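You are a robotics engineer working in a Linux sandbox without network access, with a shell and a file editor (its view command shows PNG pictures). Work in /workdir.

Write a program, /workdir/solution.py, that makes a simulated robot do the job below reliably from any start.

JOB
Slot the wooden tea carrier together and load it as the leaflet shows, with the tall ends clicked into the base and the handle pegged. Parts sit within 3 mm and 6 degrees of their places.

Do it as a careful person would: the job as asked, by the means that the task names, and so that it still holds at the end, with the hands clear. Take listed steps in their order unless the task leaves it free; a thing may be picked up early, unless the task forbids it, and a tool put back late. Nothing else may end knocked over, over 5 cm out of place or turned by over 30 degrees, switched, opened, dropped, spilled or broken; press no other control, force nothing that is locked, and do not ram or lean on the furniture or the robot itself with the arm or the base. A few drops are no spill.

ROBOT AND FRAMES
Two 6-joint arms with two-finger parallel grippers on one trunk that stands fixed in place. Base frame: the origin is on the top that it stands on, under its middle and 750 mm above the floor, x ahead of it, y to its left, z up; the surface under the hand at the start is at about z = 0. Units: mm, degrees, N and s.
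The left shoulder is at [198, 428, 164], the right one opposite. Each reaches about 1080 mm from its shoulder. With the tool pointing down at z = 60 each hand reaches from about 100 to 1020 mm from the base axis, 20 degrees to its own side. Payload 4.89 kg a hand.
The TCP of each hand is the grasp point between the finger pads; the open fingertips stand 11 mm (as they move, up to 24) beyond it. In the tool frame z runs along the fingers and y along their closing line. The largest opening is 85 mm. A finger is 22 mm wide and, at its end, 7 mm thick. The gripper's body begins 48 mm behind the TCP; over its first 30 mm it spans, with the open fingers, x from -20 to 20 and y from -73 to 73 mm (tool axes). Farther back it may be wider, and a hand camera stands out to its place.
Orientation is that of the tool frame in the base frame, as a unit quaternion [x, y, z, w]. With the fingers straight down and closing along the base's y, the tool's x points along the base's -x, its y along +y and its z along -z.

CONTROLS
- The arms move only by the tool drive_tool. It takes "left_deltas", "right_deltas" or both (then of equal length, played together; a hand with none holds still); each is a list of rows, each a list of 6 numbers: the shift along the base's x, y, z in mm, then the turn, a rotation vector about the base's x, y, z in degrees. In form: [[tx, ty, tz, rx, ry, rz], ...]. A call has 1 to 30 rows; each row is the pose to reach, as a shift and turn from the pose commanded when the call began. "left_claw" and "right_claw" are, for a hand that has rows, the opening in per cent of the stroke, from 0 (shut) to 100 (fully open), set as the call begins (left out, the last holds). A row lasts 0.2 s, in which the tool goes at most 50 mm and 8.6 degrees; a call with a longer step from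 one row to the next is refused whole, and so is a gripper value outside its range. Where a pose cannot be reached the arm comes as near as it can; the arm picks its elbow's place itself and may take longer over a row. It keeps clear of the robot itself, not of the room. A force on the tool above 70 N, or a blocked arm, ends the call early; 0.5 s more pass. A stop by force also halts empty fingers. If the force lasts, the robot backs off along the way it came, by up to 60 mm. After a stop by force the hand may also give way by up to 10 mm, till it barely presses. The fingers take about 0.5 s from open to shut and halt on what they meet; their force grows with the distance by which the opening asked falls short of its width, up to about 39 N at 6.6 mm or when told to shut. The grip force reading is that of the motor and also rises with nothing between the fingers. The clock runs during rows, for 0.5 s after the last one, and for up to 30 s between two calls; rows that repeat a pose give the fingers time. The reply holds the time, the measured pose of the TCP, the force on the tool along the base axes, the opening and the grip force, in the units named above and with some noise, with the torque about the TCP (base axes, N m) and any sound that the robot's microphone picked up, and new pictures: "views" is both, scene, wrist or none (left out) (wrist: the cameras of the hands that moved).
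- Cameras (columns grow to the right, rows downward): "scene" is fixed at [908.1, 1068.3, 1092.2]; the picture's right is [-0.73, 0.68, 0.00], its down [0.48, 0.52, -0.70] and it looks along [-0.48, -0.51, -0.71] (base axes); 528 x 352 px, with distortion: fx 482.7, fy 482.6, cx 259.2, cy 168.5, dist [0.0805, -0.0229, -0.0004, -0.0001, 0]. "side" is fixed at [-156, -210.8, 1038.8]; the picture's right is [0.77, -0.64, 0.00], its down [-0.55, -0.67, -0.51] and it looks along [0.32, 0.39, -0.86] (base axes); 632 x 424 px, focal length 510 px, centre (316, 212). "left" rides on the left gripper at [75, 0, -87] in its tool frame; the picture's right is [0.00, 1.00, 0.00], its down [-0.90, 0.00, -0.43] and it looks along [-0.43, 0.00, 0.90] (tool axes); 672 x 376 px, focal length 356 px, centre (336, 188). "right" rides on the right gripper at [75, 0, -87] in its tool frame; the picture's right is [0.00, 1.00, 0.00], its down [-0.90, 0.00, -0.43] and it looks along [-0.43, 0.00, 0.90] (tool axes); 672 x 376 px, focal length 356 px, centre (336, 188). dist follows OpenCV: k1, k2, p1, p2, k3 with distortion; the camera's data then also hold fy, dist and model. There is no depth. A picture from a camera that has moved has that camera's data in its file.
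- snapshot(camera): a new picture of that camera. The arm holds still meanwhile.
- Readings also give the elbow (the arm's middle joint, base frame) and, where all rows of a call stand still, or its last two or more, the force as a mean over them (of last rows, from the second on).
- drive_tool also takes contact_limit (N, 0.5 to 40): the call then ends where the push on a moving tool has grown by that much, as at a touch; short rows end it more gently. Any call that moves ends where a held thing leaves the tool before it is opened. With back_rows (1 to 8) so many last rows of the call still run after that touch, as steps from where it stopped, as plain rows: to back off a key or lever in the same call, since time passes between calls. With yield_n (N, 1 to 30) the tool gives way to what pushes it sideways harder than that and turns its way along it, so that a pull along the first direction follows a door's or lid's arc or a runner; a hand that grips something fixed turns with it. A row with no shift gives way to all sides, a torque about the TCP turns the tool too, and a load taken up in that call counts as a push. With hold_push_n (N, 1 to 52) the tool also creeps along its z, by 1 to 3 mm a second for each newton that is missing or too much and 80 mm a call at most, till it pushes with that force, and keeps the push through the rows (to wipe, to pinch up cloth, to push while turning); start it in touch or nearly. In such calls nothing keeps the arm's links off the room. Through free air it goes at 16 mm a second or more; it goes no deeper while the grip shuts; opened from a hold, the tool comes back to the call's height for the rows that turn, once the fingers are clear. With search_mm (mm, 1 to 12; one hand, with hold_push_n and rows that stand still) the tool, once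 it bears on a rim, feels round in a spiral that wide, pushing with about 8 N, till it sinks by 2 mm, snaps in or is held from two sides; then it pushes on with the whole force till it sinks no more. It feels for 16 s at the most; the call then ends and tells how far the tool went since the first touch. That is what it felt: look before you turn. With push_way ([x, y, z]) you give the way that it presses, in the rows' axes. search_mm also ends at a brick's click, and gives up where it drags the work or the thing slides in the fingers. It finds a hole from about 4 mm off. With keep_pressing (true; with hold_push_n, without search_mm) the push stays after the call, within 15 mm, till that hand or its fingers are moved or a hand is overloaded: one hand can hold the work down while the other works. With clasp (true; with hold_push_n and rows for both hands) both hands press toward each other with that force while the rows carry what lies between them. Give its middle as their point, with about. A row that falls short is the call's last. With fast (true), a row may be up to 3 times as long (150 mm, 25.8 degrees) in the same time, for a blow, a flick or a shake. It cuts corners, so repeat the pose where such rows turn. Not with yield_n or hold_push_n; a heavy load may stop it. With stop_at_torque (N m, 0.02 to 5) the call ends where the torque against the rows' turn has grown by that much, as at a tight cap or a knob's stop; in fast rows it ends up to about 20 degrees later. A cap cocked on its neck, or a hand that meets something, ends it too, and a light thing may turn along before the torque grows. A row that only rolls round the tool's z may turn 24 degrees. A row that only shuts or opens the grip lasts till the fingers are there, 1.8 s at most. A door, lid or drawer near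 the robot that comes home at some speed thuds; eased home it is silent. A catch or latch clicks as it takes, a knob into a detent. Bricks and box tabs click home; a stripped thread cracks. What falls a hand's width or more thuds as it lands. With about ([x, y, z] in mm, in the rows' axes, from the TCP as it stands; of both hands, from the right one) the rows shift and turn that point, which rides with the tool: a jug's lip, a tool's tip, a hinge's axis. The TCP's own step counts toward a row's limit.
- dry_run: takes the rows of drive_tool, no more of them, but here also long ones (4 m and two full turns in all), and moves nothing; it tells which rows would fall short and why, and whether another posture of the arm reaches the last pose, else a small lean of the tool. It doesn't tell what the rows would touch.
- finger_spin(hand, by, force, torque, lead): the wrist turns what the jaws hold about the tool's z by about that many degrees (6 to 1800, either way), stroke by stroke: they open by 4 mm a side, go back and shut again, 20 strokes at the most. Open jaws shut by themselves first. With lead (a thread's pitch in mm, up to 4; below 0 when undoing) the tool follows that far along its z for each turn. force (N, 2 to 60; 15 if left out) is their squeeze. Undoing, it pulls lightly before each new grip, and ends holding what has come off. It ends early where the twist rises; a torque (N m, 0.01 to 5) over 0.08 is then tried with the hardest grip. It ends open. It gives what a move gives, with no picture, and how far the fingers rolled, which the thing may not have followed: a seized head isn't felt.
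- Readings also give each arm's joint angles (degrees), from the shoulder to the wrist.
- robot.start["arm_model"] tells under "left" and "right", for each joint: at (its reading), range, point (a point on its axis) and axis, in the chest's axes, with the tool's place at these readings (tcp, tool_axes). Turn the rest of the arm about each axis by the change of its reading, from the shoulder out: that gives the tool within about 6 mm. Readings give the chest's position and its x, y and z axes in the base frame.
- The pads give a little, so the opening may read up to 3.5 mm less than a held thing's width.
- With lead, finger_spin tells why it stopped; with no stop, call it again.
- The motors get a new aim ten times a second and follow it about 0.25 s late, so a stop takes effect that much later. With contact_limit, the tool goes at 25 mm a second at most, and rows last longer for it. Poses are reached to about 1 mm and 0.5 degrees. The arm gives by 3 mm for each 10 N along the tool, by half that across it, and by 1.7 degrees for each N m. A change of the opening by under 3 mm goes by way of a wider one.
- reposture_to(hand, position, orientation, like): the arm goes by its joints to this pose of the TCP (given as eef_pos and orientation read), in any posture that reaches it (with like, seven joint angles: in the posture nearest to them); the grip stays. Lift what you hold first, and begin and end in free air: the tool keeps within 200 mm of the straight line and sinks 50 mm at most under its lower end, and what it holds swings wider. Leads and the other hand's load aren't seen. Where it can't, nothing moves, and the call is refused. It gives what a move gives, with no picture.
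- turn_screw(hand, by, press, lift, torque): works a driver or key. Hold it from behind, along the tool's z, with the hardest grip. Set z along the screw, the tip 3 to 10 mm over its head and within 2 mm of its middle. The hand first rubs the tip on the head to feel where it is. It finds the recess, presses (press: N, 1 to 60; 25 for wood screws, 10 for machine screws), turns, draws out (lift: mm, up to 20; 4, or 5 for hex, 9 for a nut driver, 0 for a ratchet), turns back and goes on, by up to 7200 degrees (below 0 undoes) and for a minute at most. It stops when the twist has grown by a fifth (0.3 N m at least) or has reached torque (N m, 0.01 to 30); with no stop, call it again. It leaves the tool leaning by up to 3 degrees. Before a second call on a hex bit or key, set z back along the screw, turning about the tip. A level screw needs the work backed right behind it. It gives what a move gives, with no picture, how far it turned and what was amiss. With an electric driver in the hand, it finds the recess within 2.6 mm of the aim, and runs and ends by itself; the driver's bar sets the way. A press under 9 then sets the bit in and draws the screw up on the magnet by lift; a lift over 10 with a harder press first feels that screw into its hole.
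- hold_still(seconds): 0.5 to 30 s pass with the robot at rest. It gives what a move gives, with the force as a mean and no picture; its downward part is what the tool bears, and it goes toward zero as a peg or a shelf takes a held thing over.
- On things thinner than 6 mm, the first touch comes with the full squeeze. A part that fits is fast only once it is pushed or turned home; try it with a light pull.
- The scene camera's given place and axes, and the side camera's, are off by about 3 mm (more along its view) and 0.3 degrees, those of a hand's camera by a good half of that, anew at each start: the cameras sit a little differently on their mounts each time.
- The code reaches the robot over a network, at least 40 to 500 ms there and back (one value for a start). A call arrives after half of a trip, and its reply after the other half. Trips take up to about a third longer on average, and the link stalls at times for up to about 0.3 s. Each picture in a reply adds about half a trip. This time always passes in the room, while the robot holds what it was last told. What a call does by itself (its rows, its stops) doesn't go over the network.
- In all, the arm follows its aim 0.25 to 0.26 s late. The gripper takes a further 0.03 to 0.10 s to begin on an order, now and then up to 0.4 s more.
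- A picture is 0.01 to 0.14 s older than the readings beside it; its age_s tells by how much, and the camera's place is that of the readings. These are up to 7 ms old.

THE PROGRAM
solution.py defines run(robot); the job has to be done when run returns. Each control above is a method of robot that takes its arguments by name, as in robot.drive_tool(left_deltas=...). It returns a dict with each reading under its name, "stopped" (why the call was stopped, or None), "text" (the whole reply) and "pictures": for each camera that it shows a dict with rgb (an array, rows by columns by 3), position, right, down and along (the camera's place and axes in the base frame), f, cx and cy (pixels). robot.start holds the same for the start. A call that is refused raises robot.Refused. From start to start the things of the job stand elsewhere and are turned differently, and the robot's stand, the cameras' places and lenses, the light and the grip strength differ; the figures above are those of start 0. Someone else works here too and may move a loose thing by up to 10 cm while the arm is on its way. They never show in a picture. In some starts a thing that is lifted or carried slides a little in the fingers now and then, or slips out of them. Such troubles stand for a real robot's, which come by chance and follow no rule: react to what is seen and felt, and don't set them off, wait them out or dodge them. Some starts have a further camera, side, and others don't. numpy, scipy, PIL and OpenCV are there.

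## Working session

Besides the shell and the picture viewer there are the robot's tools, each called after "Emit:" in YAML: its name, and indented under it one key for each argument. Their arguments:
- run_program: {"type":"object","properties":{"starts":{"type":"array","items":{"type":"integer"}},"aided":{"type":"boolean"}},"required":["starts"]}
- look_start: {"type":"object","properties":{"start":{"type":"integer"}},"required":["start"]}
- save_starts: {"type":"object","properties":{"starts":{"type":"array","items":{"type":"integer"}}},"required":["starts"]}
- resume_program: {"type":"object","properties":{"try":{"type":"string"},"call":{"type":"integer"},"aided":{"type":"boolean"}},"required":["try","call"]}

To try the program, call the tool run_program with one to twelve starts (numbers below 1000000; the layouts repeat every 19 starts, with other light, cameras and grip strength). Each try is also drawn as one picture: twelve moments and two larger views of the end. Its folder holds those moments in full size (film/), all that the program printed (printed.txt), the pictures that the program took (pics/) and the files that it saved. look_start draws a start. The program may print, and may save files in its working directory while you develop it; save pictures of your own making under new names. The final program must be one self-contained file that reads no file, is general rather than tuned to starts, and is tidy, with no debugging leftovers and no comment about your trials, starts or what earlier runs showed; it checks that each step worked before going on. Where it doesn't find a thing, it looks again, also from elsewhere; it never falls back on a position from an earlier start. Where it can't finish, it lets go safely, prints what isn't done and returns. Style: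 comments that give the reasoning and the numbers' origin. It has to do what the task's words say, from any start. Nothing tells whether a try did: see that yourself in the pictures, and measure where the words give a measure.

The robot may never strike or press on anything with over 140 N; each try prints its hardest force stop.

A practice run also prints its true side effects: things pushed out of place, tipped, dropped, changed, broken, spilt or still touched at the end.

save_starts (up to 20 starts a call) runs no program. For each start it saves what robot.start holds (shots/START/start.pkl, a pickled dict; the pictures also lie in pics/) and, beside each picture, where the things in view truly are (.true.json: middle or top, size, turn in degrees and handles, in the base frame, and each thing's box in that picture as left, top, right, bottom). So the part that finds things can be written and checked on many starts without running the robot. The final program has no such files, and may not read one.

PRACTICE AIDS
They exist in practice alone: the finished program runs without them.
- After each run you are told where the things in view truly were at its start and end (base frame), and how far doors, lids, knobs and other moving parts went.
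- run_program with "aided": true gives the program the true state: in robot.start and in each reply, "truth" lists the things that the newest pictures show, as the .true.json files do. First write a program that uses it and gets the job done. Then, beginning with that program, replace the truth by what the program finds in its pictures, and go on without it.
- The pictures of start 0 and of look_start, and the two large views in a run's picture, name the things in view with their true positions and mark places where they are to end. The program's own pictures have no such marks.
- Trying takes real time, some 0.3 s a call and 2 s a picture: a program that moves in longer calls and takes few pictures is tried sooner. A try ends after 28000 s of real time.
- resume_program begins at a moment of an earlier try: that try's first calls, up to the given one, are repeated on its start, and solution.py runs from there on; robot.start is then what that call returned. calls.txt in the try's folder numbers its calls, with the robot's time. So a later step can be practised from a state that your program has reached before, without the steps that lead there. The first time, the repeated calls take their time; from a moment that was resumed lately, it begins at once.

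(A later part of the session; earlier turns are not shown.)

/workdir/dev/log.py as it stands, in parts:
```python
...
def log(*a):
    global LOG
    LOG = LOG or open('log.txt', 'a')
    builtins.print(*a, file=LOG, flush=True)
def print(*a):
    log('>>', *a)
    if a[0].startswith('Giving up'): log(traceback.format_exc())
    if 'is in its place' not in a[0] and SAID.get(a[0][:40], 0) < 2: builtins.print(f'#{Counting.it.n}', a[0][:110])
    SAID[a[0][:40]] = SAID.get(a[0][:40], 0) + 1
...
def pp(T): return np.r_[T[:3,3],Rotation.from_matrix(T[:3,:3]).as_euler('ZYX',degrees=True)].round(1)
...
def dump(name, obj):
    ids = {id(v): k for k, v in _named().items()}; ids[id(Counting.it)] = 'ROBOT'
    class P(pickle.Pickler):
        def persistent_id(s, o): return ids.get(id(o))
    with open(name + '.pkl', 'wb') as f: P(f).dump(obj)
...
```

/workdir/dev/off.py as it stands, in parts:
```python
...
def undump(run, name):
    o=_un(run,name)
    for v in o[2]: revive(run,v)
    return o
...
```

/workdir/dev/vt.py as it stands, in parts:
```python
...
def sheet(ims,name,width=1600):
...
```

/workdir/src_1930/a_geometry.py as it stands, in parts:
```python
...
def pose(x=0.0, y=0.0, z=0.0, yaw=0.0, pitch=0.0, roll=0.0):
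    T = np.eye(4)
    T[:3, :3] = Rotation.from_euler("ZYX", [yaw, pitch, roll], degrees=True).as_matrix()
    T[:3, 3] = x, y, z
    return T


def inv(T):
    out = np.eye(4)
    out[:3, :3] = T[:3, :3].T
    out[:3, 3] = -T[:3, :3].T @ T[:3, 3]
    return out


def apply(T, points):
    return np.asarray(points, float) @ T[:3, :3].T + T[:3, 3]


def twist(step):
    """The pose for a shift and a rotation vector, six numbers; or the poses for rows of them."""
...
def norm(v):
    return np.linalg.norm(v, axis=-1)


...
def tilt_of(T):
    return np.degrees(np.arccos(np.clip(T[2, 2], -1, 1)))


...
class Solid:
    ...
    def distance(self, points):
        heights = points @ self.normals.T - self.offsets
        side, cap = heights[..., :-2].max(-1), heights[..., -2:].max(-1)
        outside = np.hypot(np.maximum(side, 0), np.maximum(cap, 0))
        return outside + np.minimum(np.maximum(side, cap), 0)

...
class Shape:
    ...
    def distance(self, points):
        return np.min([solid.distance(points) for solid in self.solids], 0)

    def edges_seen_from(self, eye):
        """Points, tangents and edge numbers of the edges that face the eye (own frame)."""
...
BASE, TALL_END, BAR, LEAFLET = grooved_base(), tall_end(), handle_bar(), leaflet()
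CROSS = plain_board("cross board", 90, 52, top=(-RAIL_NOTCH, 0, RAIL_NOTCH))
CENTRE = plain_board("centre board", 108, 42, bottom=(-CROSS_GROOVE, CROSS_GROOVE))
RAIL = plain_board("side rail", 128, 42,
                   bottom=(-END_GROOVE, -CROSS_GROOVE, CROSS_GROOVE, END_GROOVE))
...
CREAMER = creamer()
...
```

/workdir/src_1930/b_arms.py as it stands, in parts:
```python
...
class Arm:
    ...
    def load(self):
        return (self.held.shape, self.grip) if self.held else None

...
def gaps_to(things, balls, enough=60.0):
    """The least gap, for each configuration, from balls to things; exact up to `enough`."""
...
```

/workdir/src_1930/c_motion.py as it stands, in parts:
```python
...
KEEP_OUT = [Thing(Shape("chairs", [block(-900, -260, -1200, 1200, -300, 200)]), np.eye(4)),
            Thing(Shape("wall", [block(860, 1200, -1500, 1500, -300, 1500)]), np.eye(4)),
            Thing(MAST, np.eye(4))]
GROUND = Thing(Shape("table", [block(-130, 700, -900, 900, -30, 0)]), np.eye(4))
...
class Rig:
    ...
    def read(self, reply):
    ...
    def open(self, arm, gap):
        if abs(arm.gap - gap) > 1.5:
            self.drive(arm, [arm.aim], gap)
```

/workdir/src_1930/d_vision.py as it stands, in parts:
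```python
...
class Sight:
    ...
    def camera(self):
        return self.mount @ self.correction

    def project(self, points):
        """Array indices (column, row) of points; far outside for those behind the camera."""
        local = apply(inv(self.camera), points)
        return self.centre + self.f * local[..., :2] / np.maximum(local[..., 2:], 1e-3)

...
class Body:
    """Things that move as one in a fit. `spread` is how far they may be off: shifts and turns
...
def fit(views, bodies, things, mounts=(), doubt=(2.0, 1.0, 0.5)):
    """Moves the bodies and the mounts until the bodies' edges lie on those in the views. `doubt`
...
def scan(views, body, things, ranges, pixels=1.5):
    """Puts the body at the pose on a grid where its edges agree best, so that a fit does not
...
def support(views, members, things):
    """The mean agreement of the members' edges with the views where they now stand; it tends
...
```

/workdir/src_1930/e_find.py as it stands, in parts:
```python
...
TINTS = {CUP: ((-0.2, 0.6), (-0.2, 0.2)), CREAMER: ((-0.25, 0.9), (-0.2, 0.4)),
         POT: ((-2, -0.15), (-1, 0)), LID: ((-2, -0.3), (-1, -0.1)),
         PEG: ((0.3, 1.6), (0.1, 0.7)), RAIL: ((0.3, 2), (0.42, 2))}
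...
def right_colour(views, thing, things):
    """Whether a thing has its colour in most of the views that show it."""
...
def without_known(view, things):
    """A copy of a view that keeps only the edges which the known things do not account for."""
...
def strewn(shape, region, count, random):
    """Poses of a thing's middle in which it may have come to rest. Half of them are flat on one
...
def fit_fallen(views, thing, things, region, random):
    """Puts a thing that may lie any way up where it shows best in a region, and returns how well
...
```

View /workdir/v/sv.png

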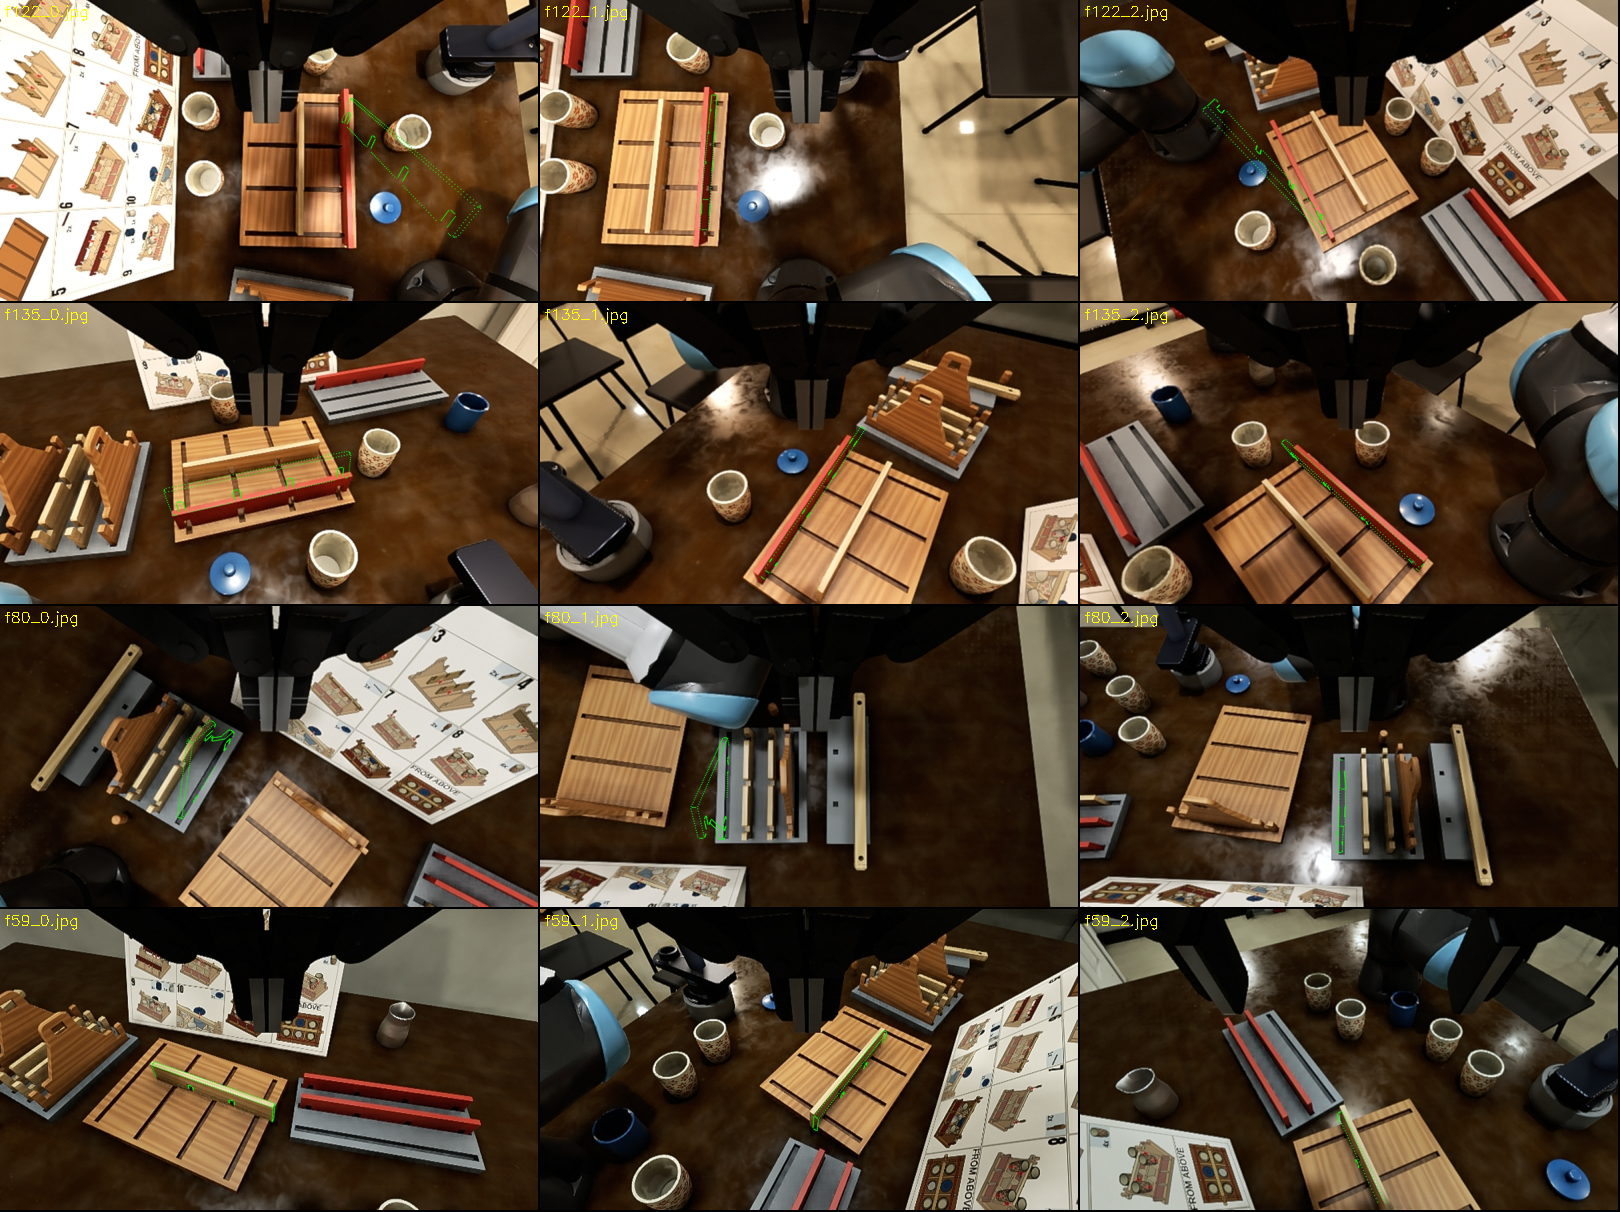

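```bash
cd /workdir; cat > dev/b0.py <<'E'
"collects the recorded searches with their truth: dev/cases.pkl = [(run, name, thing name, centre, tilt)]"
import re,glob,pickle,numpy as np
cases=[]
TE={('032_start59',55,72):((415.5,150.4,85.2),0),('032_start59',125,134):((210,186.5,22),90),('033_start71',80,140):((321,455.3,83.8),0)}
for r in sorted(glob.glob('/workdir/runs/03[2-9]_*')+glob.glob('/workdir/runs/0[4-9]*')):
    run=r.split('/')[-1]; last={}
    try: L=open(r+'/log.txt').read().splitlines()
    except: continue
    for l in L:
        m=re.match(r' fallen (f\d+) ([a-z ]+) (\d+) score',l)
        if not m: continue
        t=re.search(r'TRUE \[([^\]]*)\] tilt ([-\d.]+)',l); n=int(m[1][1:])
        if t: c=[float(x) for x in t[1].split(',')],float(t[2])
        else: c=next((v for (a,b,d),v in TE.items() if a==run and b<=n<=d),None)
        if run=='032_start58' and m[2]=='peg': c=[306,-216,130],0
        if run=='032_start64' and 122<=n<=269: c=[219,187,39],0
        if c: last[m[1]]=(run,m[1],m[2],np.array(c[0]),c[1],int(m[3]))
    cases+=last.values()
pickle.dump(cases,open('/workdir/dev/cases.pkl','wb')); print(len(cases))
E
python3 dev/b0.py
cat > dev/b1.py <<'E'
exec(open('/workdir/dev/off.py').read())
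ims=[]
T2={TALL_END:((.9,1.6),(.36,.7)),CENTRE:((.13,.62),(0,.19)),RAIL:((.3,2),(.55,2))}
for run,name,k in (('032_start64','f135',1),('033_start71','f80',0),('032_start62','f59',1),('032_start61','f84',0)):
    thing,things,views,region=undump(run,name); v=views[k]
    lv=np.log(cv2.GaussianBlur(v.rgb,(0,0),.7)+14.); t=lv[...,:1]-lv[...,[2,1]]
    m=np.dstack([np.all((t>np.transpose(T2[s])[0])&(t<np.transpose(T2[s])[1]),2) for s in (CENTRE,TALL_END,RAIL)])
    ims+=[v.rgb[::-1,::-1,::-1].copy(),(m[::-1,::-1]*255).astype(np.uint8)]
sheet(ims,'a',1400)
E
python3 dev/b1.py
```

```text
93
```

View /workdir/v/a.png

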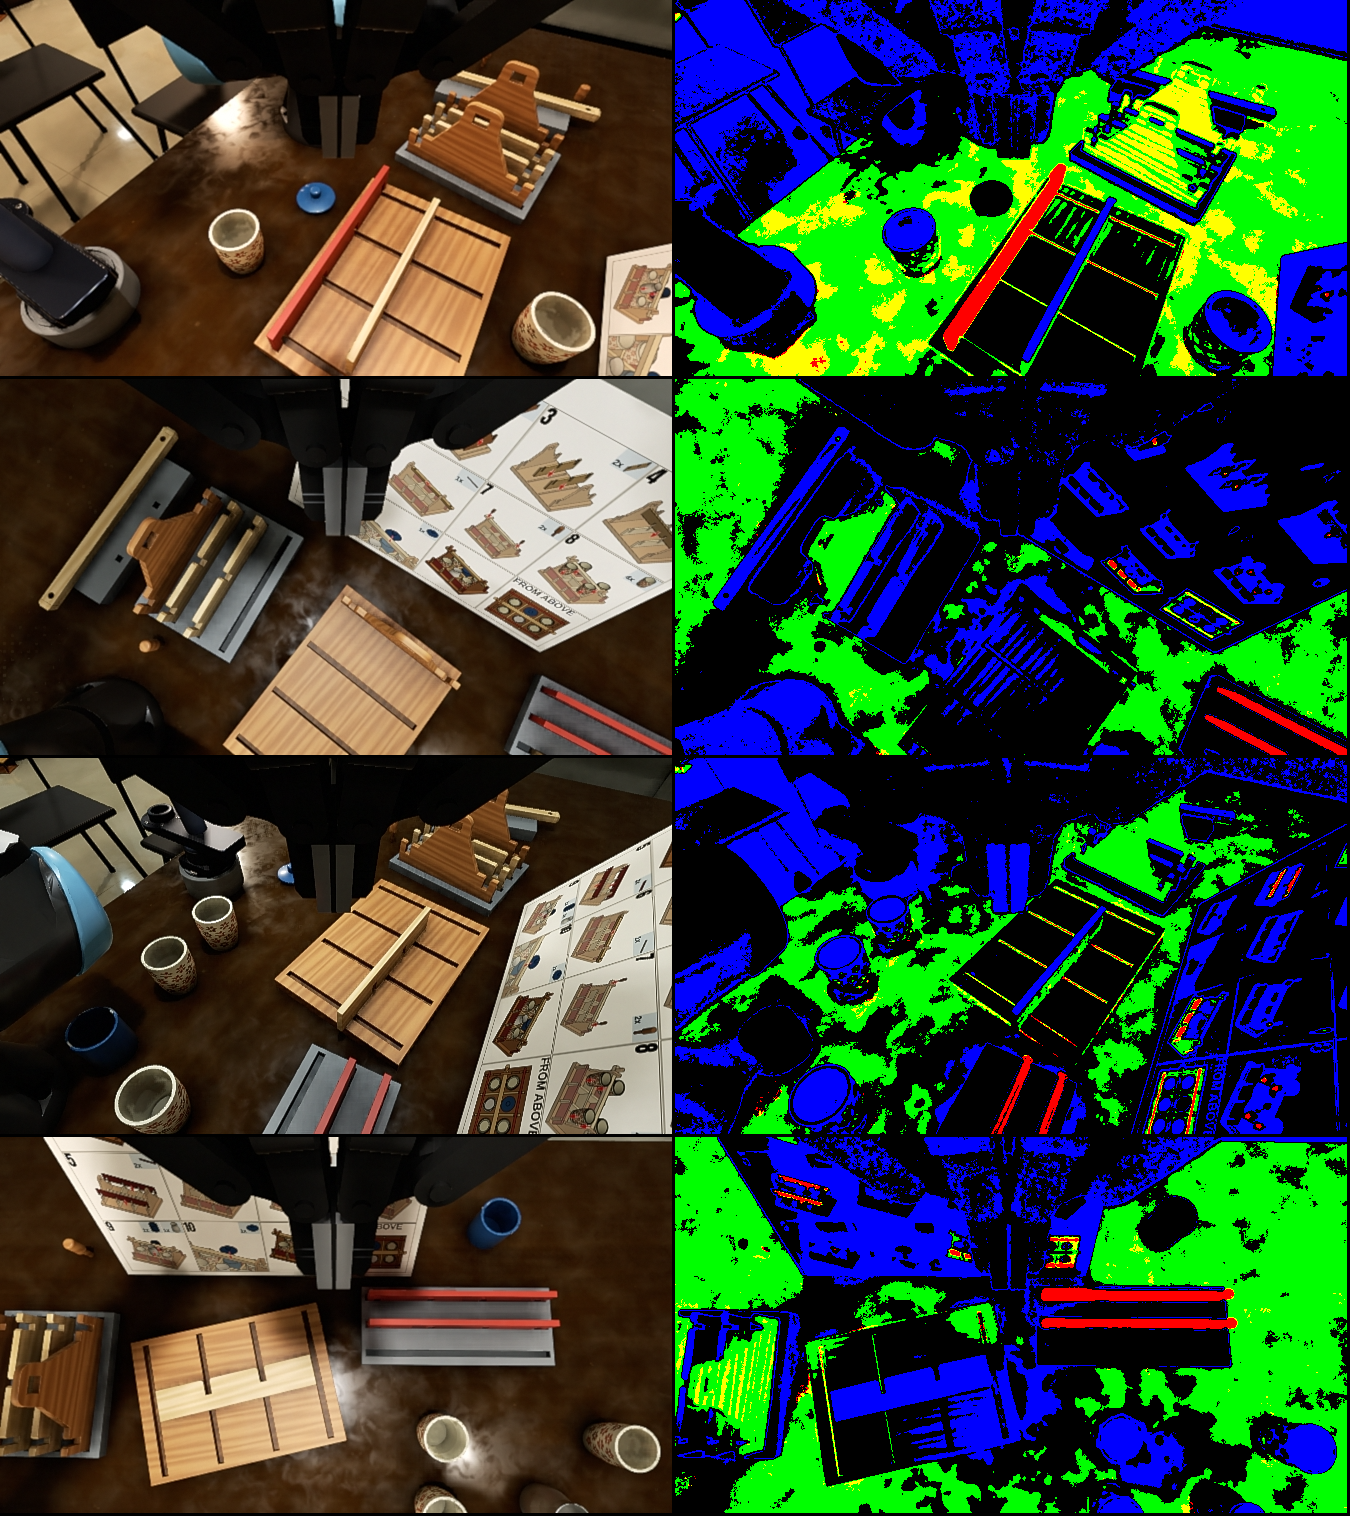

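```bash
cd /workdir; cat > dev/b2.py <<'E'
"b2.py [patch.py] [filter]: runs fit_fallen on the recorded cases whose region holds the thing"
exec(open('/workdir/dev/off.py').read())
import multiprocessing as mp
cv2.setNumThreads(1)
for a in sys.argv[1:]:
    if a.endswith('.py'): exec(open(a).read())
FILT=[a for a in sys.argv[1:] if not a.endswith('.py')]
def one(c):
    run,name,kind,centre,tilt,nv=c
    thing,things,views,region=undump(run,name)
    inside=all(lo-5<x<hi+5 for x,(lo,hi) in zip(centre,region))
    if not inside and 'out' not in FILT: return None
    t0=time.process_time(); s=fit_fallen(views,thing,things,region,np.random.default_rng(1))
    e=thing.middle-centre; t=tilt_of(thing.pose); dt=min(abs(t-tilt),abs(180-t-tilt) if kind in('handle bar',) or 45<tilt<135 else 999)
    return run[1:3]+':'+run.split('start')[1]+name, kind.split()[-1][:4], inside, norm(e)<4.5 and dt<9, s, time.process_time()-t0, e, t, tilt
cases=[c for c in load('/workdir/dev/cases.pkl') if c[5]<=6 and not(c[0]=='032_start58' and c[2]=='peg') and not(c[0]=='032_start64' and 186<int(c[1][1:])<300)]
F=[f for f in FILT if f!='out']
if F: cases=[c for c in cases if any(re.search(f,c[0][1:3]+':'+c[0].split('start')[1]+c[1]+' '+c[2]) for f in F)]
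with mp.Pool(2) as p: R=[r for r in p.map(one,cases,1) if r]
for r in R:
    if not r[3] or F: print(r[0],r[1],'OK' if r[3] else 'BAD' if r[2] else 'out',f'{r[4]:.2f}',r[6].round(),f'tilt {r[7]:.0f}/{r[8]:.0f}')
print('ok',sum(r[3] for r in R if r[2]),'of',sum(r[2] for r in R),'cpu',round(np.mean([r[5] for r in R]),1),'scores of ok',np.percentile([r[4] for r in R if r[3]] or [0],[0,10,50]))
E
time python3 dev/b2.py
```

```text
32:59f55 end BAD 0.31 [-79. 139. -46.] tilt 126/0
32:59f222 boar BAD 0.64 [-1.  1. -0.] tilt 179/2
32:61f60 boar BAD 0.59 [ 4.  3. -9.] tilt 2/0
32:61f84 boar BAD 0.75 [  47. -282.   23.] tilt 3/90
32:61f151 rail BAD 0.52 [-4.  1.  9.] tilt 18/0
32:62f59 boar BAD 0.51 [  5.   2. -10.] tilt 3/0
32:62f112 rail BAD 0.24 [ 1. -5. -0.] tilt 91/90
32:64f122 rail BAD 0.11 [ 141. -129.   66.] tilt 57/0
32:64f135 rail BAD 0.38 [14.  3. 28.] tilt 16/0
32:64f158 rail BAD 0.50 [ 2. -3. -3.] tilt 1/0
32:64f176 rail BAD 0.36 [ 0.  2. -8.] tilt 14/0
32:64f305 rail BAD 0.28 [  -1. -147.  108.] tilt 88/0
32:64f314 rail BAD 0.25 [  6. -13. -21.] tilt 8/0
32:64f323 rail BAD 0.51 [ 3. 23. -9.] tilt 9/0
33:71f80 end BAD 0.20 [  52. -110.  -23.] tilt 142/0
33:71f85 end BAD 0.21 [  17. -125.    2.] tilt 167/0
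33:71f123 end BAD 0.19 [  26. -102.  -39.] tilt 131/0
ok 43 of 60 cpu 1.9 scores of ok [0.36 0.44 0.73]
real	1m0.262s
user	1m55.718s
sys	0m2.180s
```

```bash
cd /workdir; mkdir -p x; cat > x/p1.py <<'E'
N0=int(os.environ.get('N0',100000)); ROUNDS=int(os.environ.get('RN',12)); CULL=int(os.environ.get('CULL',1))
def agreement(view, points, tangents, changes, blur=0.0, shown=None):
    field = cv2.GaussianBlur(view.field, (0, 0), blur) if blur else view.field
    sums, counts = np.zeros((2, len(changes)))
    to_camera = (inv(view.camera) @ changes).astype(np.float32)
    points, tangents = np.c_[points, np.ones(len(points))].T.astype(np.float32), tangents.T.astype(np.float32)
    for start in range(0, len(changes), 2000):
        part = np.s_[start:start + 2000]
        p, t = to_camera[part, :3] @ points, to_camera[part, :3, :3] @ tangents
        depth = np.maximum(p[:, 2], 1e-3)
        u, v = p[:, 0] / depth, p[:, 1] / depth
        du, dv = t[:, 0] - u * t[:, 2], t[:, 1] - v * t[:, 2]
        u, v = (np.float32(c) + np.float32(view.f) * w for c, w in zip(view.centre, (u, v)))
        found = cv2.remap(field, u, v, cv2.INTER_LINEAR)
        w = (u > 0) & (u < view.size[0] - 1) & (v > 0) & (v < view.size[1] - 1)
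        if shown is not None: w &= shown[part]
        sums[part] = np.sum(w * (found[..., 0] * (dv * dv - du * du) - found[..., 1] * 2 * du * dv)
                            / (du * du + dv * dv + 1e-6), 1)
        counts[part] = np.sum(w, 1)
    return sums, counts

def likely_poses(views, shape, region, random):
    eyes = [(300, 0, 300), (300, 0, -300)]
    edges = np.vstack([np.hstack(shape.edges_seen_from(np.array(eye, float))[:2]) for eye in eyes]) if shape.round else shape.samples.copy()
    edges[:, :3] -= shape.middle
    edges = random.permutation(edges)
    half = (shape.high - shape.low) / 2
    strides = np.r_[1, 1, 1, np.degrees(1 / np.sqrt(half @ half - half ** 2))]  # 1 mm at its ends
    middle = np.r_[np.mean(region, 1), 0]
    blurred = {}
    def scores(poses, blur):
        some, total = edges[:int(400 / blur)], np.zeros((2, len(poses)))
        for view in views:
            eye, facing, shown = view.camera[:3, 3], poses, None
            local = np.einsum("nij,ni->nj", poses[:, :3, :3], eye - poses[:, :3, 3])
            if shape.round:  # its contour is that for an eye on its x, so it is spun toward the eye
                facing = poses @ twist(np.degrees(np.arctan2(local[:, 1:2], local[:, :1])) * np.eye(6)[5])
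            elif CULL:
                local = local.astype(np.float32)
                shown = np.logical_or(*(local @ n.T.astype(np.float32) > np.sum(n * some[:, :3], 1) for n in (some[:, 6:9], some[:, 9:12])))
            if (view, blur) not in blurred:
                b = blurred[view, blur] = copy.copy(view); b.field = cv2.GaussianBlur(view.field, (0, 0), blur * view.f / norm(eye - middle))
            total += agreement(blurred[view, blur], some[:, :3], some[:, 3:6], facing, 0, shown)
        return total[0] / (total[1] + len(some))

    found = []
    for _ in range(int(np.ceil(np.prod(np.ptp(region, 1)) / 200 ** 2 * N0 / 80000))):
        poses = strewn(shape, region, 40000, random)
        found.append(poses[np.argsort(-scores(poses, 6))[:600]])
    poses = np.vstack(found)
    for keep, blur in ((1200, 6), (500, 4), (200, 2.5), (60, 1.3)):
        poses = poses[np.argsort(-scores(poses, blur))[:keep]]
        for _ in range(ROUNDS):
            count = 16 * len(poses)
            steps = random.normal(0, blur, (count, 6)) * strides * (random.random((count, 6)) < 0.4) * 10 ** random.uniform(-0.5, 1.1, (count, 1))
            steps[::16] = 0
            steps, pivots = twist(steps), half * random.integers(-1, 2, (count, 3))
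            steps[:, :3, 3] += pivots - np.einsum("nij,nj->ni", steps[:, :3, :3], pivots)
            tries = poses[:, None] @ steps.reshape(-1, 16, 4, 4)
            poses = tries[np.arange(len(poses)), scores(tries.reshape(-1, 4, 4), blur).reshape(-1, 16).argmax(1)]
    return poses[np.argsort(-scores(poses, 1.3))]
E
time python3 dev/b2.py x/p1.py
```

```text
32:59f222 boar BAD 0.63 [-1.  1.  0.] tilt 179/2
32:61f60 boar BAD 0.61 [ 4. -3. -9.] tilt 3/0
32:61f84 boar BAD 0.62 [  46. -295.   16.] tilt 12/90
32:61f151 rail BAD 0.52 [-4. -2.  8.] tilt 19/0
32:62f112 rail BAD 0.28 [ 0. -7. -1.] tilt 102/90
32:64f56 boar BAD 0.21 [ 110. -267.    9.] tilt 31/0
32:64f64 boar BAD 0.64 [-4. -0.  0.] tilt 11/0
32:64f122 rail BAD 0.03 [ 131. -122.   72.] tilt 65/0
32:64f135 rail BAD 0.42 [ 5. 11.  3.] tilt 12/0
32:64f176 rail BAD 0.42 [ 5. 10.  1.] tilt 11/0
32:64f305 rail BAD 0.00 [-71.  -3.  37.] tilt 126/0
32:64f314 rail BAD 0.25 [  5. -13. -20.] tilt 6/0
32:64f323 rail BAD 0.40 [ 4. 22. -4.] tilt 11/0
33:71f80 end BAD 0.29 [  36. -109.  -22.] tilt 128/0
33:71f123 end BAD 0.30 [  36. -110.  -23.] tilt 128/0
ok 45 of 60 cpu 4.5 scores of ok [0.36 0.45 0.73]
real	2m20.744s
user	4m34.990s
sys	0m2.784s
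```

```bash
cd /workdir; cat > dev/b3.py <<'E'
exec(open('/workdir/dev/off.py').read())
ims=[]
for run,name,at in (('032_start64','f122',pose(219,187,18,-90)),('033_start71','f80',pose(321,455.3,16.8,2.2)),('032_start64','f135',pose(219,187,18,-90))):
    thing,things,views,region=undump(run,name); print(np.round(region))
    thing.pose=at; b=Body([thing],[2,2,2,1,1,2]); scan(views,b,things,[4,4,0,0,0,3]); fit(views,[b],things); print(pp(thing.pose),support(views,[thing],things),[round(support([v],[thing],things),2) for v in views])
    ms=[without_known(v,things) for v in views]; print('masked',[round(support([v],[thing],things),2) for v in ms])
    for v,m in zip(views,ms):
        c=m.field@(1,1j); hsv=np.dstack([(np.angle(c)/2/np.pi*180)%180,0*c.real+255,np.clip(np.abs(c)*255,0,255)]).astype(np.uint8)
        m.rgb=cv2.cvtColor(hsv,cv2.COLOR_HSV2RGB)
        P=v.project(thing.middle).astype(int); a=np.clip(P-130,0,v.size-260)
        for im in (v.rgb,m.rgb): ims.append(im[a[1]:a[1]+260,a[0]:a[0]+260][::-1,::-1,::-1].copy())
sheet(ims,'a',1600)
E
python3 dev/b3.py
```

```text
[[ 70. 370.]
 [ 38. 338.]]
[220.96 186.24  18.23 -89.77   0.13   0.17] 0.3190168346879045 [np.float64(0.37), np.float64(0.26), np.float64(0.3)]
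masked [np.float64(0.21), np.float64(0.17), np.float64(0.17)]
[[161. 473.]
 [191. 615.]]
[320.43 455.66  15.95   2.05  -0.13   0.06] 0.5706590097161788 [np.float64(0.55), np.float64(0.69), np.float64(0.48)]
masked [np.float64(0.38), np.float64(0.48), np.float64(0.34)]
[[181. 261.]
 [146. 226.]]
[219.35 187.64  19.26 -90.15  -0.82  -0.25] 0.5469446974267189 [np.float64(0.51), np.float64(0.47), np.float64(0.64)]
masked [np.float64(0.27), np.float64(0.31), np.float64(0.3)]
```

View /workdir/v/a.png

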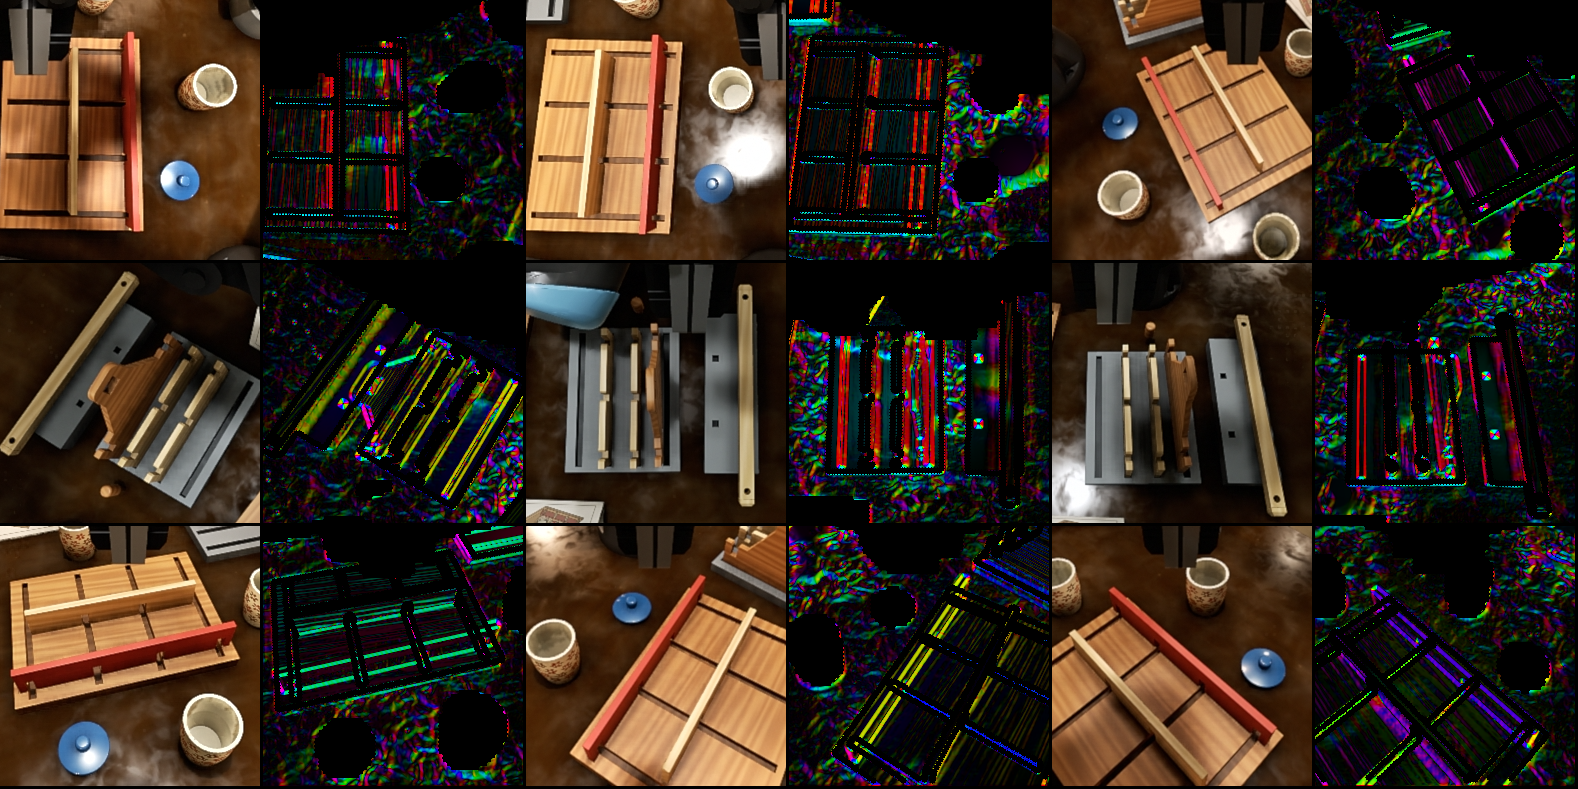

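```bash
cd /workdir; cat > x/p2.py <<'E'
def backdrop(view, things):
    """For each pixel, the number of the known thing that should show there, from 1; 0 for the table, -1 for the robot"""
    labels = np.zeros(view.size[::-1], np.int32)
    solids = [(apply(thing.pose, solid.corners), number + 1 if thing not in KEEP_OUT + view.hands and thing.shape is not LEAFLET else -1)
              for number, thing in enumerate(things + view.hands) for solid in thing.shape.solids]
    for corners, label in sorted(solids, key=lambda solid: solid[0][:, 2].max()):
        if apply(inv(view.camera), corners)[:, 2].min() > 5:
            cv2.fillConvexPoly(labels, cv2.convexHull(np.round(view.project(corners)).astype(np.int32)), label)
    for *centre, radius in view.links:
        depth = apply(inv(view.camera), centre)[2]
        if depth > radius:
            cv2.circle(labels, np.round(view.project(centre)).astype(int), int(1.15 * radius * view.f / depth), -1, -1)
    return labels

def strange(view, things):
    labels = backdrop(view, things)
    lv = np.log(cv2.GaussianBlur(view.rgb, (0, 0), .7) + 14.)
    f = np.dstack([lv[..., 0] - lv[..., 1], lv[..., 1] - lv[..., 2], lv[..., 0]])
    out = np.zeros(labels.shape, np.float32)
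    for k in np.unique(labels[labels >= 0]):
        m = labels == k; v = f[m]; d = v - np.median(v, 0)
        s = np.maximum(2.5 * 1.48 * np.median(np.abs(d), 0), (0.07, 0.09, 0.45))
        d[:, 2] = np.maximum(d[:, 2], 0)
        r = np.sum((d / s) ** 2, 1)
        out[m] = 2 * r ** 2 / (1 + r ** 2) - 1
    return out
E
cat > dev/b4.py <<'E'
exec(open('/workdir/dev/off.py').read())
exec(open('/workdir/x/p2.py').read())
ims=[]
for run,name,c in (('032_start64','f122',(219,187,39)),('033_start71','f80',(321,455,84)),('032_start61','f84',(331,104,22)),('032_start62','f112',(357,-315,20)),('032_start63','f343',(412,-170,8)),('032_start59','f55',(415,150,85))):
    thing,things,views,region=undump(run,name)
    for v in views:
        s=strange(v,things); m=np.dstack([np.maximum(-s,0)*90,np.maximum(s,0)*255,np.maximum(s,0)*255]).astype(np.uint8)
        P=v.project(np.array(c,float)).astype(int); a=np.clip(P-125,0,v.size-250)
        for im in (v.rgb[:,:,::-1],m): ims.append(im[a[1]:a[1]+250,a[0]:a[0]+250][::-1,::-1].copy())
sheet(ims,'a',1540)
E
python3 dev/b4.py
```

```text
(no output)
```

View /workdir/v/a.png

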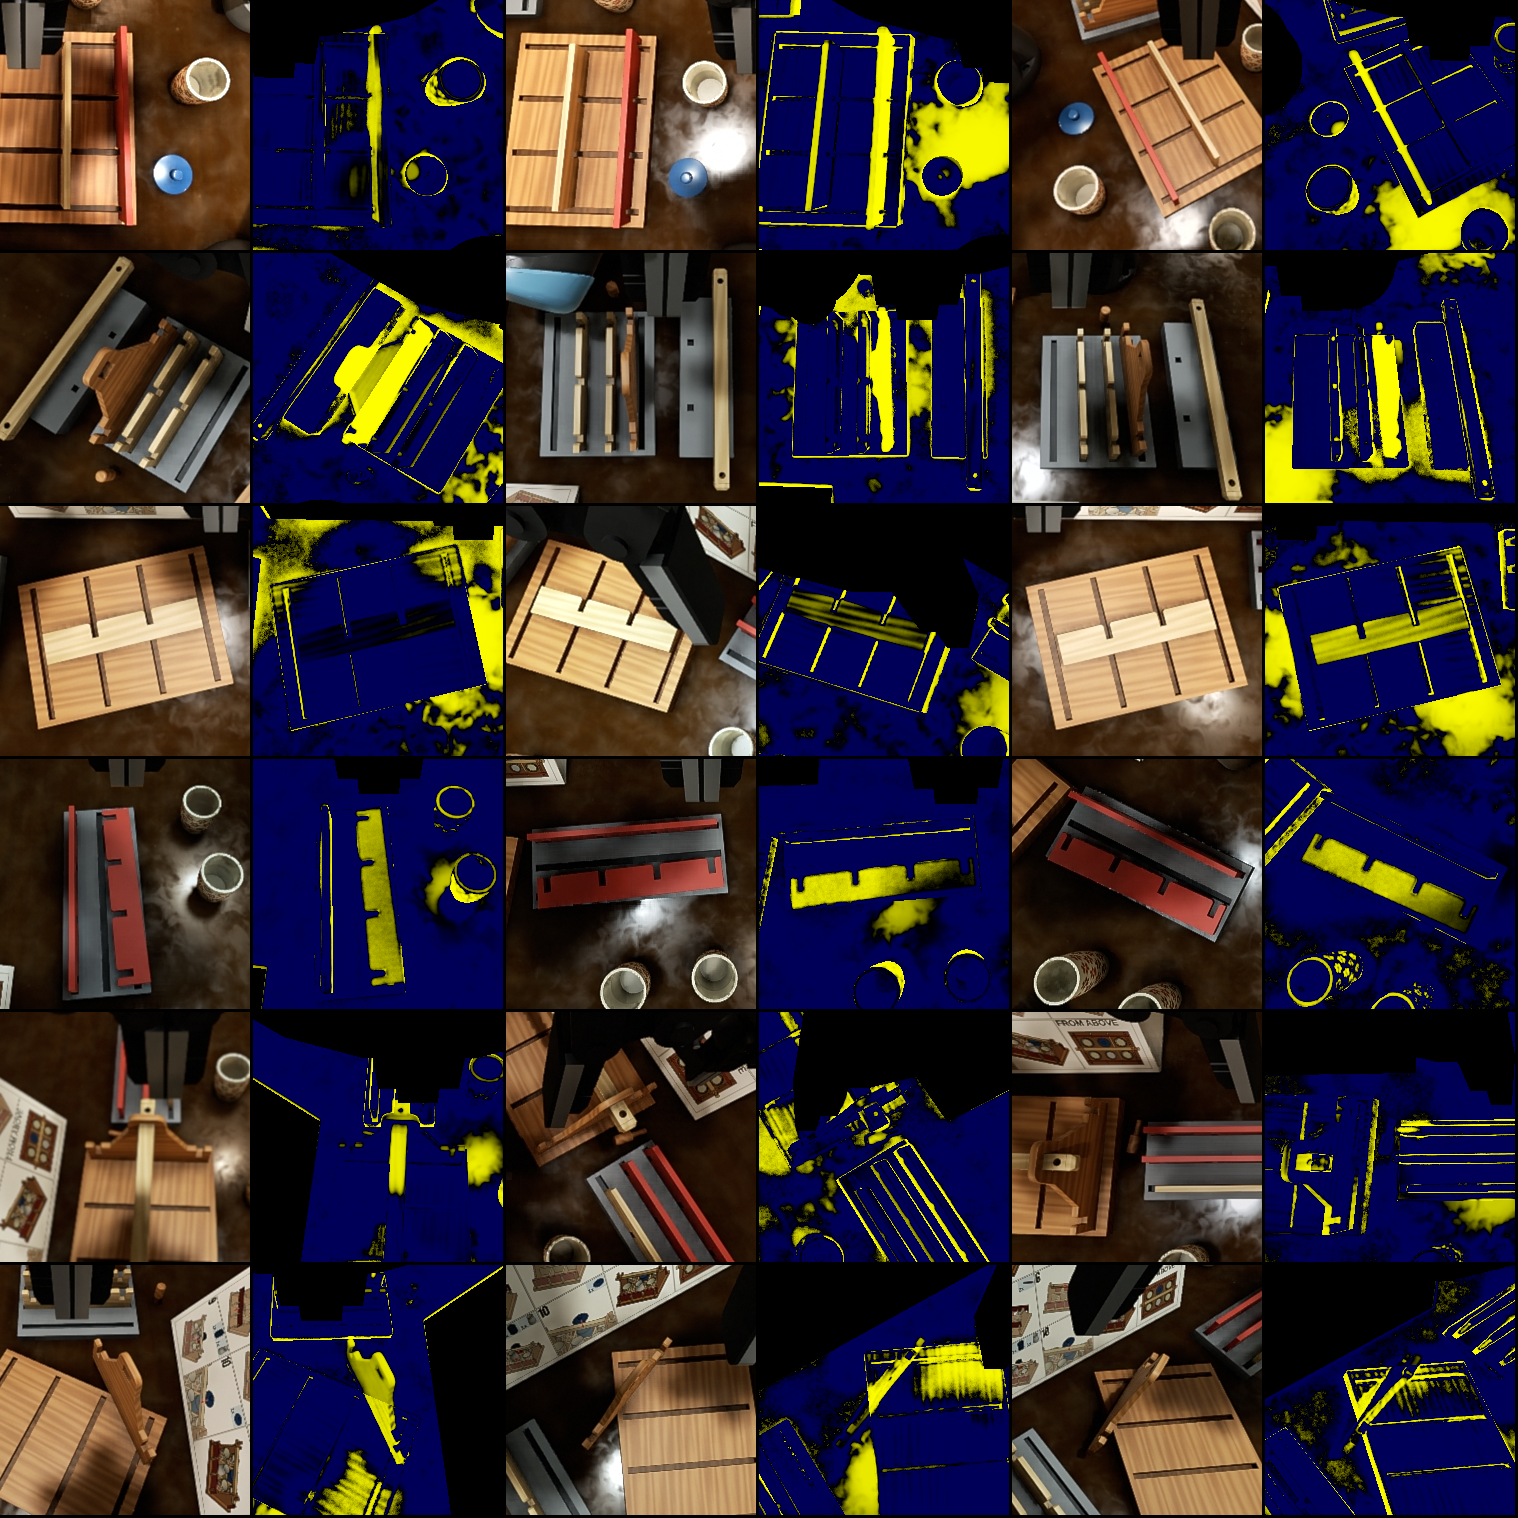

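```bash
cd /workdir; cat > x/p3.py <<'E'
exec(open('/workdir/x/p1.py').read().split('def likely_poses')[0])
exec(open('/workdir/x/p2.py').read())
W=float(os.environ.get('W',0.4)); VERB=int(os.environ.get('V',0))
PALE=((0.12, 1.1), (-0.02, 0.4))
TINTS2={**TINTS, TALL_END:((0.4,2),(0.2,0.9)), CROSS:PALE, CENTRE:PALE, BAR:PALE}
def clues(view, shape, things):
    levels = np.log(cv2.GaussianBlur(view.rgb, (0, 0), .7) + 14.)
    tints = levels[..., :1] - levels[..., [2, 1]]
    low, high = np.transpose(TINTS2[shape])
    fits = np.all((tints > low) & (tints < high), 2)
    s = strange(view, things)
    out = without_known(view, things)
    out.field = out.field * (0.3 + 0.7 * ndimage.maximum_filter(fits, 5))[..., None].astype(np.float32)
    out.field = np.dstack([out.field, (s + 1) / 2 * fits]).astype(np.float32)
    return out

class Scorer:
    def __init__(s, views, shape, region, random):
        eyes = [(300, 0, 300), (300, 0, -300)]
        edges = np.vstack([np.hstack(shape.edges_seen_from(np.array(eye, float))[:2]) for eye in eyes]) if shape.round else shape.samples.copy()
        edges[:, :3] -= shape.middle
        s.edges = random.permutation(edges)
        skin = random.uniform(shape.low, shape.high, (2000, 3))
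        s.skin = (skin[shape.distance(skin) < -2] - shape.middle).astype(np.float32)
        s.middle = np.r_[np.mean(region, 1), 0]; s.views, s.shape, s.blurred = views, shape, {}
    def __call__(s, poses, blur):
        some, total, cover = s.edges[:int(400 / blur)], np.zeros((2, len(poses))), 0
        skin = s.skin[:int(100 / blur)] @ poses[:, :3, :3].transpose(0, 2, 1).astype(np.float32) + poses[:, None, :3, 3].astype(np.float32)
        for view in s.views:
            eye, facing, shown = view.camera[:3, 3], poses, None
            local = np.einsum("nij,ni->nj", poses[:, :3, :3], eye - poses[:, :3, 3])
            if s.shape.round:  # its contour is that for an eye on its x, so it is spun toward the eye
                facing = poses @ twist(np.degrees(np.arctan2(local[:, 1:2], local[:, :1])) * np.eye(6)[5])
            else:
                local = local.astype(np.float32)
                shown = np.logical_or(*(local @ n.T.astype(np.float32) > np.sum(n * some[:, :3], 1) for n in (some[:, 6:9], some[:, 9:12])))
            if (view, blur) not in s.blurred:
                b = s.blurred[view, blur] = copy.copy(view); b.field = cv2.GaussianBlur(view.field, (0, 0), blur * view.f / norm(eye - s.middle))
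            b = s.blurred[view, blur]
            total += agreement(b, some[:, :3], some[:, 3:6], facing, 0, shown)
            px = view.project(skin).astype(np.float32)
            cover += np.concatenate([cv2.remap(b.field, part, None, cv2.INTER_NEAREST)[..., 2].mean(1) for part in np.array_split(px, 1 + len(px) // 30000)])
        return total[0] / (total[1] + len(some)) + W * cover / len(s.views) * min(1, 2 / blur)

def likely_poses(scores, shape, region, random):
    half = (shape.high - shape.low) / 2
    strides = np.r_[1, 1, 1, np.degrees(1 / np.sqrt(half @ half - half ** 2))]  # 1 mm at its ends
    found = []
    for _ in range(int(np.ceil(np.prod(np.ptp(region, 1)) / 200 ** 2 * N0 / 80000))):
        poses = strewn(shape, region, 40000, random)
        found.append(poses[np.argsort(-scores(poses, 6))[:600]])
    poses = np.vstack(found)
    for keep, blur in ((1200, 6), (500, 4), (200, 2.5), (60, 1.3)):
        poses = poses[np.argsort(-scores(poses, blur))[:keep]]
        for _ in range(ROUNDS):
            count = 16 * len(poses)
            steps = random.normal(0, blur, (count, 6)) * strides * (random.random((count, 6)) < 0.4) * 10 ** random.uniform(-0.5, 1.1, (count, 1))
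            steps[::16] = 0
            steps, pivots = twist(steps), half * random.integers(-1, 2, (count, 3))
            steps[:, :3, 3] += pivots - np.einsum("nij,nj->ni", steps[:, :3, :3], pivots)
            tries = poses[:, None] @ steps.reshape(-1, 16, 4, 4)
            poses = tries[np.arange(len(poses)), scores(tries.reshape(-1, 4, 4), blur).reshape(-1, 16).argmax(1)]
    return poses[np.argsort(-scores(poses, 1.3))]

def unrest(thing, things):
    balls = thing.balls
    gaps = gaps_to([GROUND, *things], balls[:, None])
    borne = cv2.convexHull(balls[gaps < max(gaps.min(), 0) + 3, :2].astype(np.float32))
    sunk = 0 if tilt_of(thing.pose) < 6 and thing.pose[2, 3] > -2 else -gaps.min()
    return max(gaps.min() - 2, sunk - 3, 0) + max(-cv2.pointPolygonTest(borne, thing.middle[:2], True) - 4, 0)

def fit_fallen(views, thing, things, region, random):
    shape, tried, results = thing.shape, [], []
    scores = Scorer([clues(view, shape, things) for view in views], shape, region, random)
    for at in likely_poses(scores, shape, region, random):
        if len(tried) == 6 or any(norm(at[:3, 3] - T[:3, 3]) < 4 and abs(at[:3, 2] @ T[:3, 2]) > 0.98 for T in tried):
            continue
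        tried.append(at)
        for roll in (0, 90) if shape is BAR else (0, 180):  # it looks much the same turned over
            frame = at @ pose(roll=roll)
            thing.pose = frame @ pose(*-shape.middle)
            body = Body([thing], [4, 4, 4, 5, 5, 5 * (shape is CREAMER or not shape.round)], frame)
            if shape is CREAMER:
                scan(views, body, things, [0, 0, 0, 0, 0, 180])
            fit(views, [body], things, doubt=(2, 1, 0.5))
            sup, sc, un = support(views, [thing], things), scores(body.frame[None], 1.3)[0], unrest(thing, things)
            if VERB: print(thing.middle.round(), round(tilt_of(thing.pose)), f'sup {sup:.2f} sc {sc:.2f} un {un:.0f} from', at[:3, 3].round(), round(scores(at[None], 1.3)[0], 2))
            if right_colour(views, thing, things):
                results.append((sup + sc - 0.02 * min(un, 15), sup, thing.pose))
    _, score, thing.pose = max(results, key=lambda result: result[0], default=(0, 0, thing.pose))
    return score
E
time python3 dev/b2.py x/p3.py
```

```text
32:58f121 bar BAD 0.54 [-1. -1.  3.] tilt 111/40
32:59f222 boar BAD 0.55 [-6. 21.  1.] tilt 178/2
32:61f60 boar BAD 0.75 [-6. -1.  1.] tilt 16/0
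32:62f51 boar BAD 0.59 [ 7. -1.  1.] tilt 19/0
32:63f115 bar BAD 0.83 [-0.  1. -1.] tilt 79/90
32:63f343 peg BAD 0.11 [-43.   4.  74.] tilt 17/90
32:63f361 peg BAD 0.39 [-0. -0. -2.] tilt 74/90
32:64f56 boar BAD 0.59 [-3.  2. -0.] tilt 11/0
32:64f64 boar BAD 0.48 [-2. -3.  9.] tilt 10/0
32:64f158 rail BAD 0.50 [ 2. -3. -2.] tilt 2/0
32:64f305 rail BAD 0.27 [  5.   4. -33.] tilt 88/0
32:64f314 rail BAD 0.33 [  1. -15. -12.] tilt 9/0
32:64f323 rail BAD 0.54 [ 5. -0. -0.] tilt 10/0
ok 47 of 60 cpu 5.6 scores of ok [0.3  0.49 0.72]
real	2m54.768s
user	5m36.588s
sys	0m6.394s
```

```bash
cd /workdir; for c in 61f60 64f56 58f121; do V=1 python3 dev/b2.py x/p3.py "$c " | cut -c1-110; done
```

```text
[ 374. -205.   27.] 16 sup 0.75 sc 0.53 un 8 from [ 374. -204.   25.] 0.54
[ 374. -205.   27.] 164 sup 0.67 sc 0.52 un 8 from [ 374. -204.   25.] 0.54
[ 374. -193.   27.] 16 sup 0.68 sc 0.52 un 8 from [ 374. -194.   25.] 0.53
[ 374. -195.   27.] 164 sup 0.61 sc 0.50 un 8 from [ 374. -194.   25.] 0.53
32:61f60 boar BAD 0.75 [-6. -1.  1.] tilt 16/0
ok 0 of 1 cpu 3.9 scores of ok [0. 0. 0.]
[421.   9. -17.] 64 sup 0.19 sc 0.12 un 16 from [422.  18. -14.] 0.34
[423.  11. -16.] 116 sup 0.18 sc 0.17 un 16 from [422.  18. -14.] 0.34
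[419.  10. -12.] 64 sup 0.20 sc 0.11 un 16 from [419.  19. -11.] 0.33
[417.  12. -13.] 115 sup 0.16 sc 0.11 un 16 from [419.  19. -11.] 0.33
[419.  14.  -5.] 63 sup 0.25 sc 0.13 un 15 from [419.  21.  -6.] 0.33
[417.  16.  -3.] 116 sup 0.18 sc 0.12 un 15 from [419.  21.  -6.] 0.33
[416.  11. -14.] 81 sup 0.14 sc 0.15 un 14 from [413.  19. -11.] 0.32
[410.  16.  -9.] 98 sup 0.17 sc 0.19 un 14 from [413.  19. -11.] 0.32
[291. 189.  39.] 11 sup 0.59 sc 0.29 un 0 from [292. 196.  40.] 0.31
[291. 195.  39.] 168 sup 0.39 sc 0.27 un 0 from [292. 196.  40.] 0.31
[429.  17.   1.] 54 sup 0.21 sc 0.14 un 15 from [429.  23.  -0.] 0.31
[428.  18.   1.] 126 sup 0.18 sc 0.14 un 15 from [429.  23.  -0.] 0.31
32:64f56 boar BAD 0.59 [-3.  2. -0.] tilt 11/0
ok 0 of 1 cpu 7.8 scores of ok [0. 0. 0.]
[298. 212.  54.] 37 sup 0.66 sc 0.66 un 18 from [298. 212.  52.] 0.68
[298. 212.  55.] 111 sup 0.54 sc 0.61 un 0 from [298. 212.  52.] 0.68
[298. 212.  55.] 110 sup 0.54 sc 0.61 un 18 from [298. 212.  51.] 0.64
[297. 214.  54.] 143 sup 0.67 sc 0.64 un 18 from [298. 212.  51.] 0.64
32:58f121 bar BAD 0.54 [-1. -1.  3.] tilt 111/40
ok 0 of 1 cpu 7.2 scores of ok [0. 0. 0.]
```

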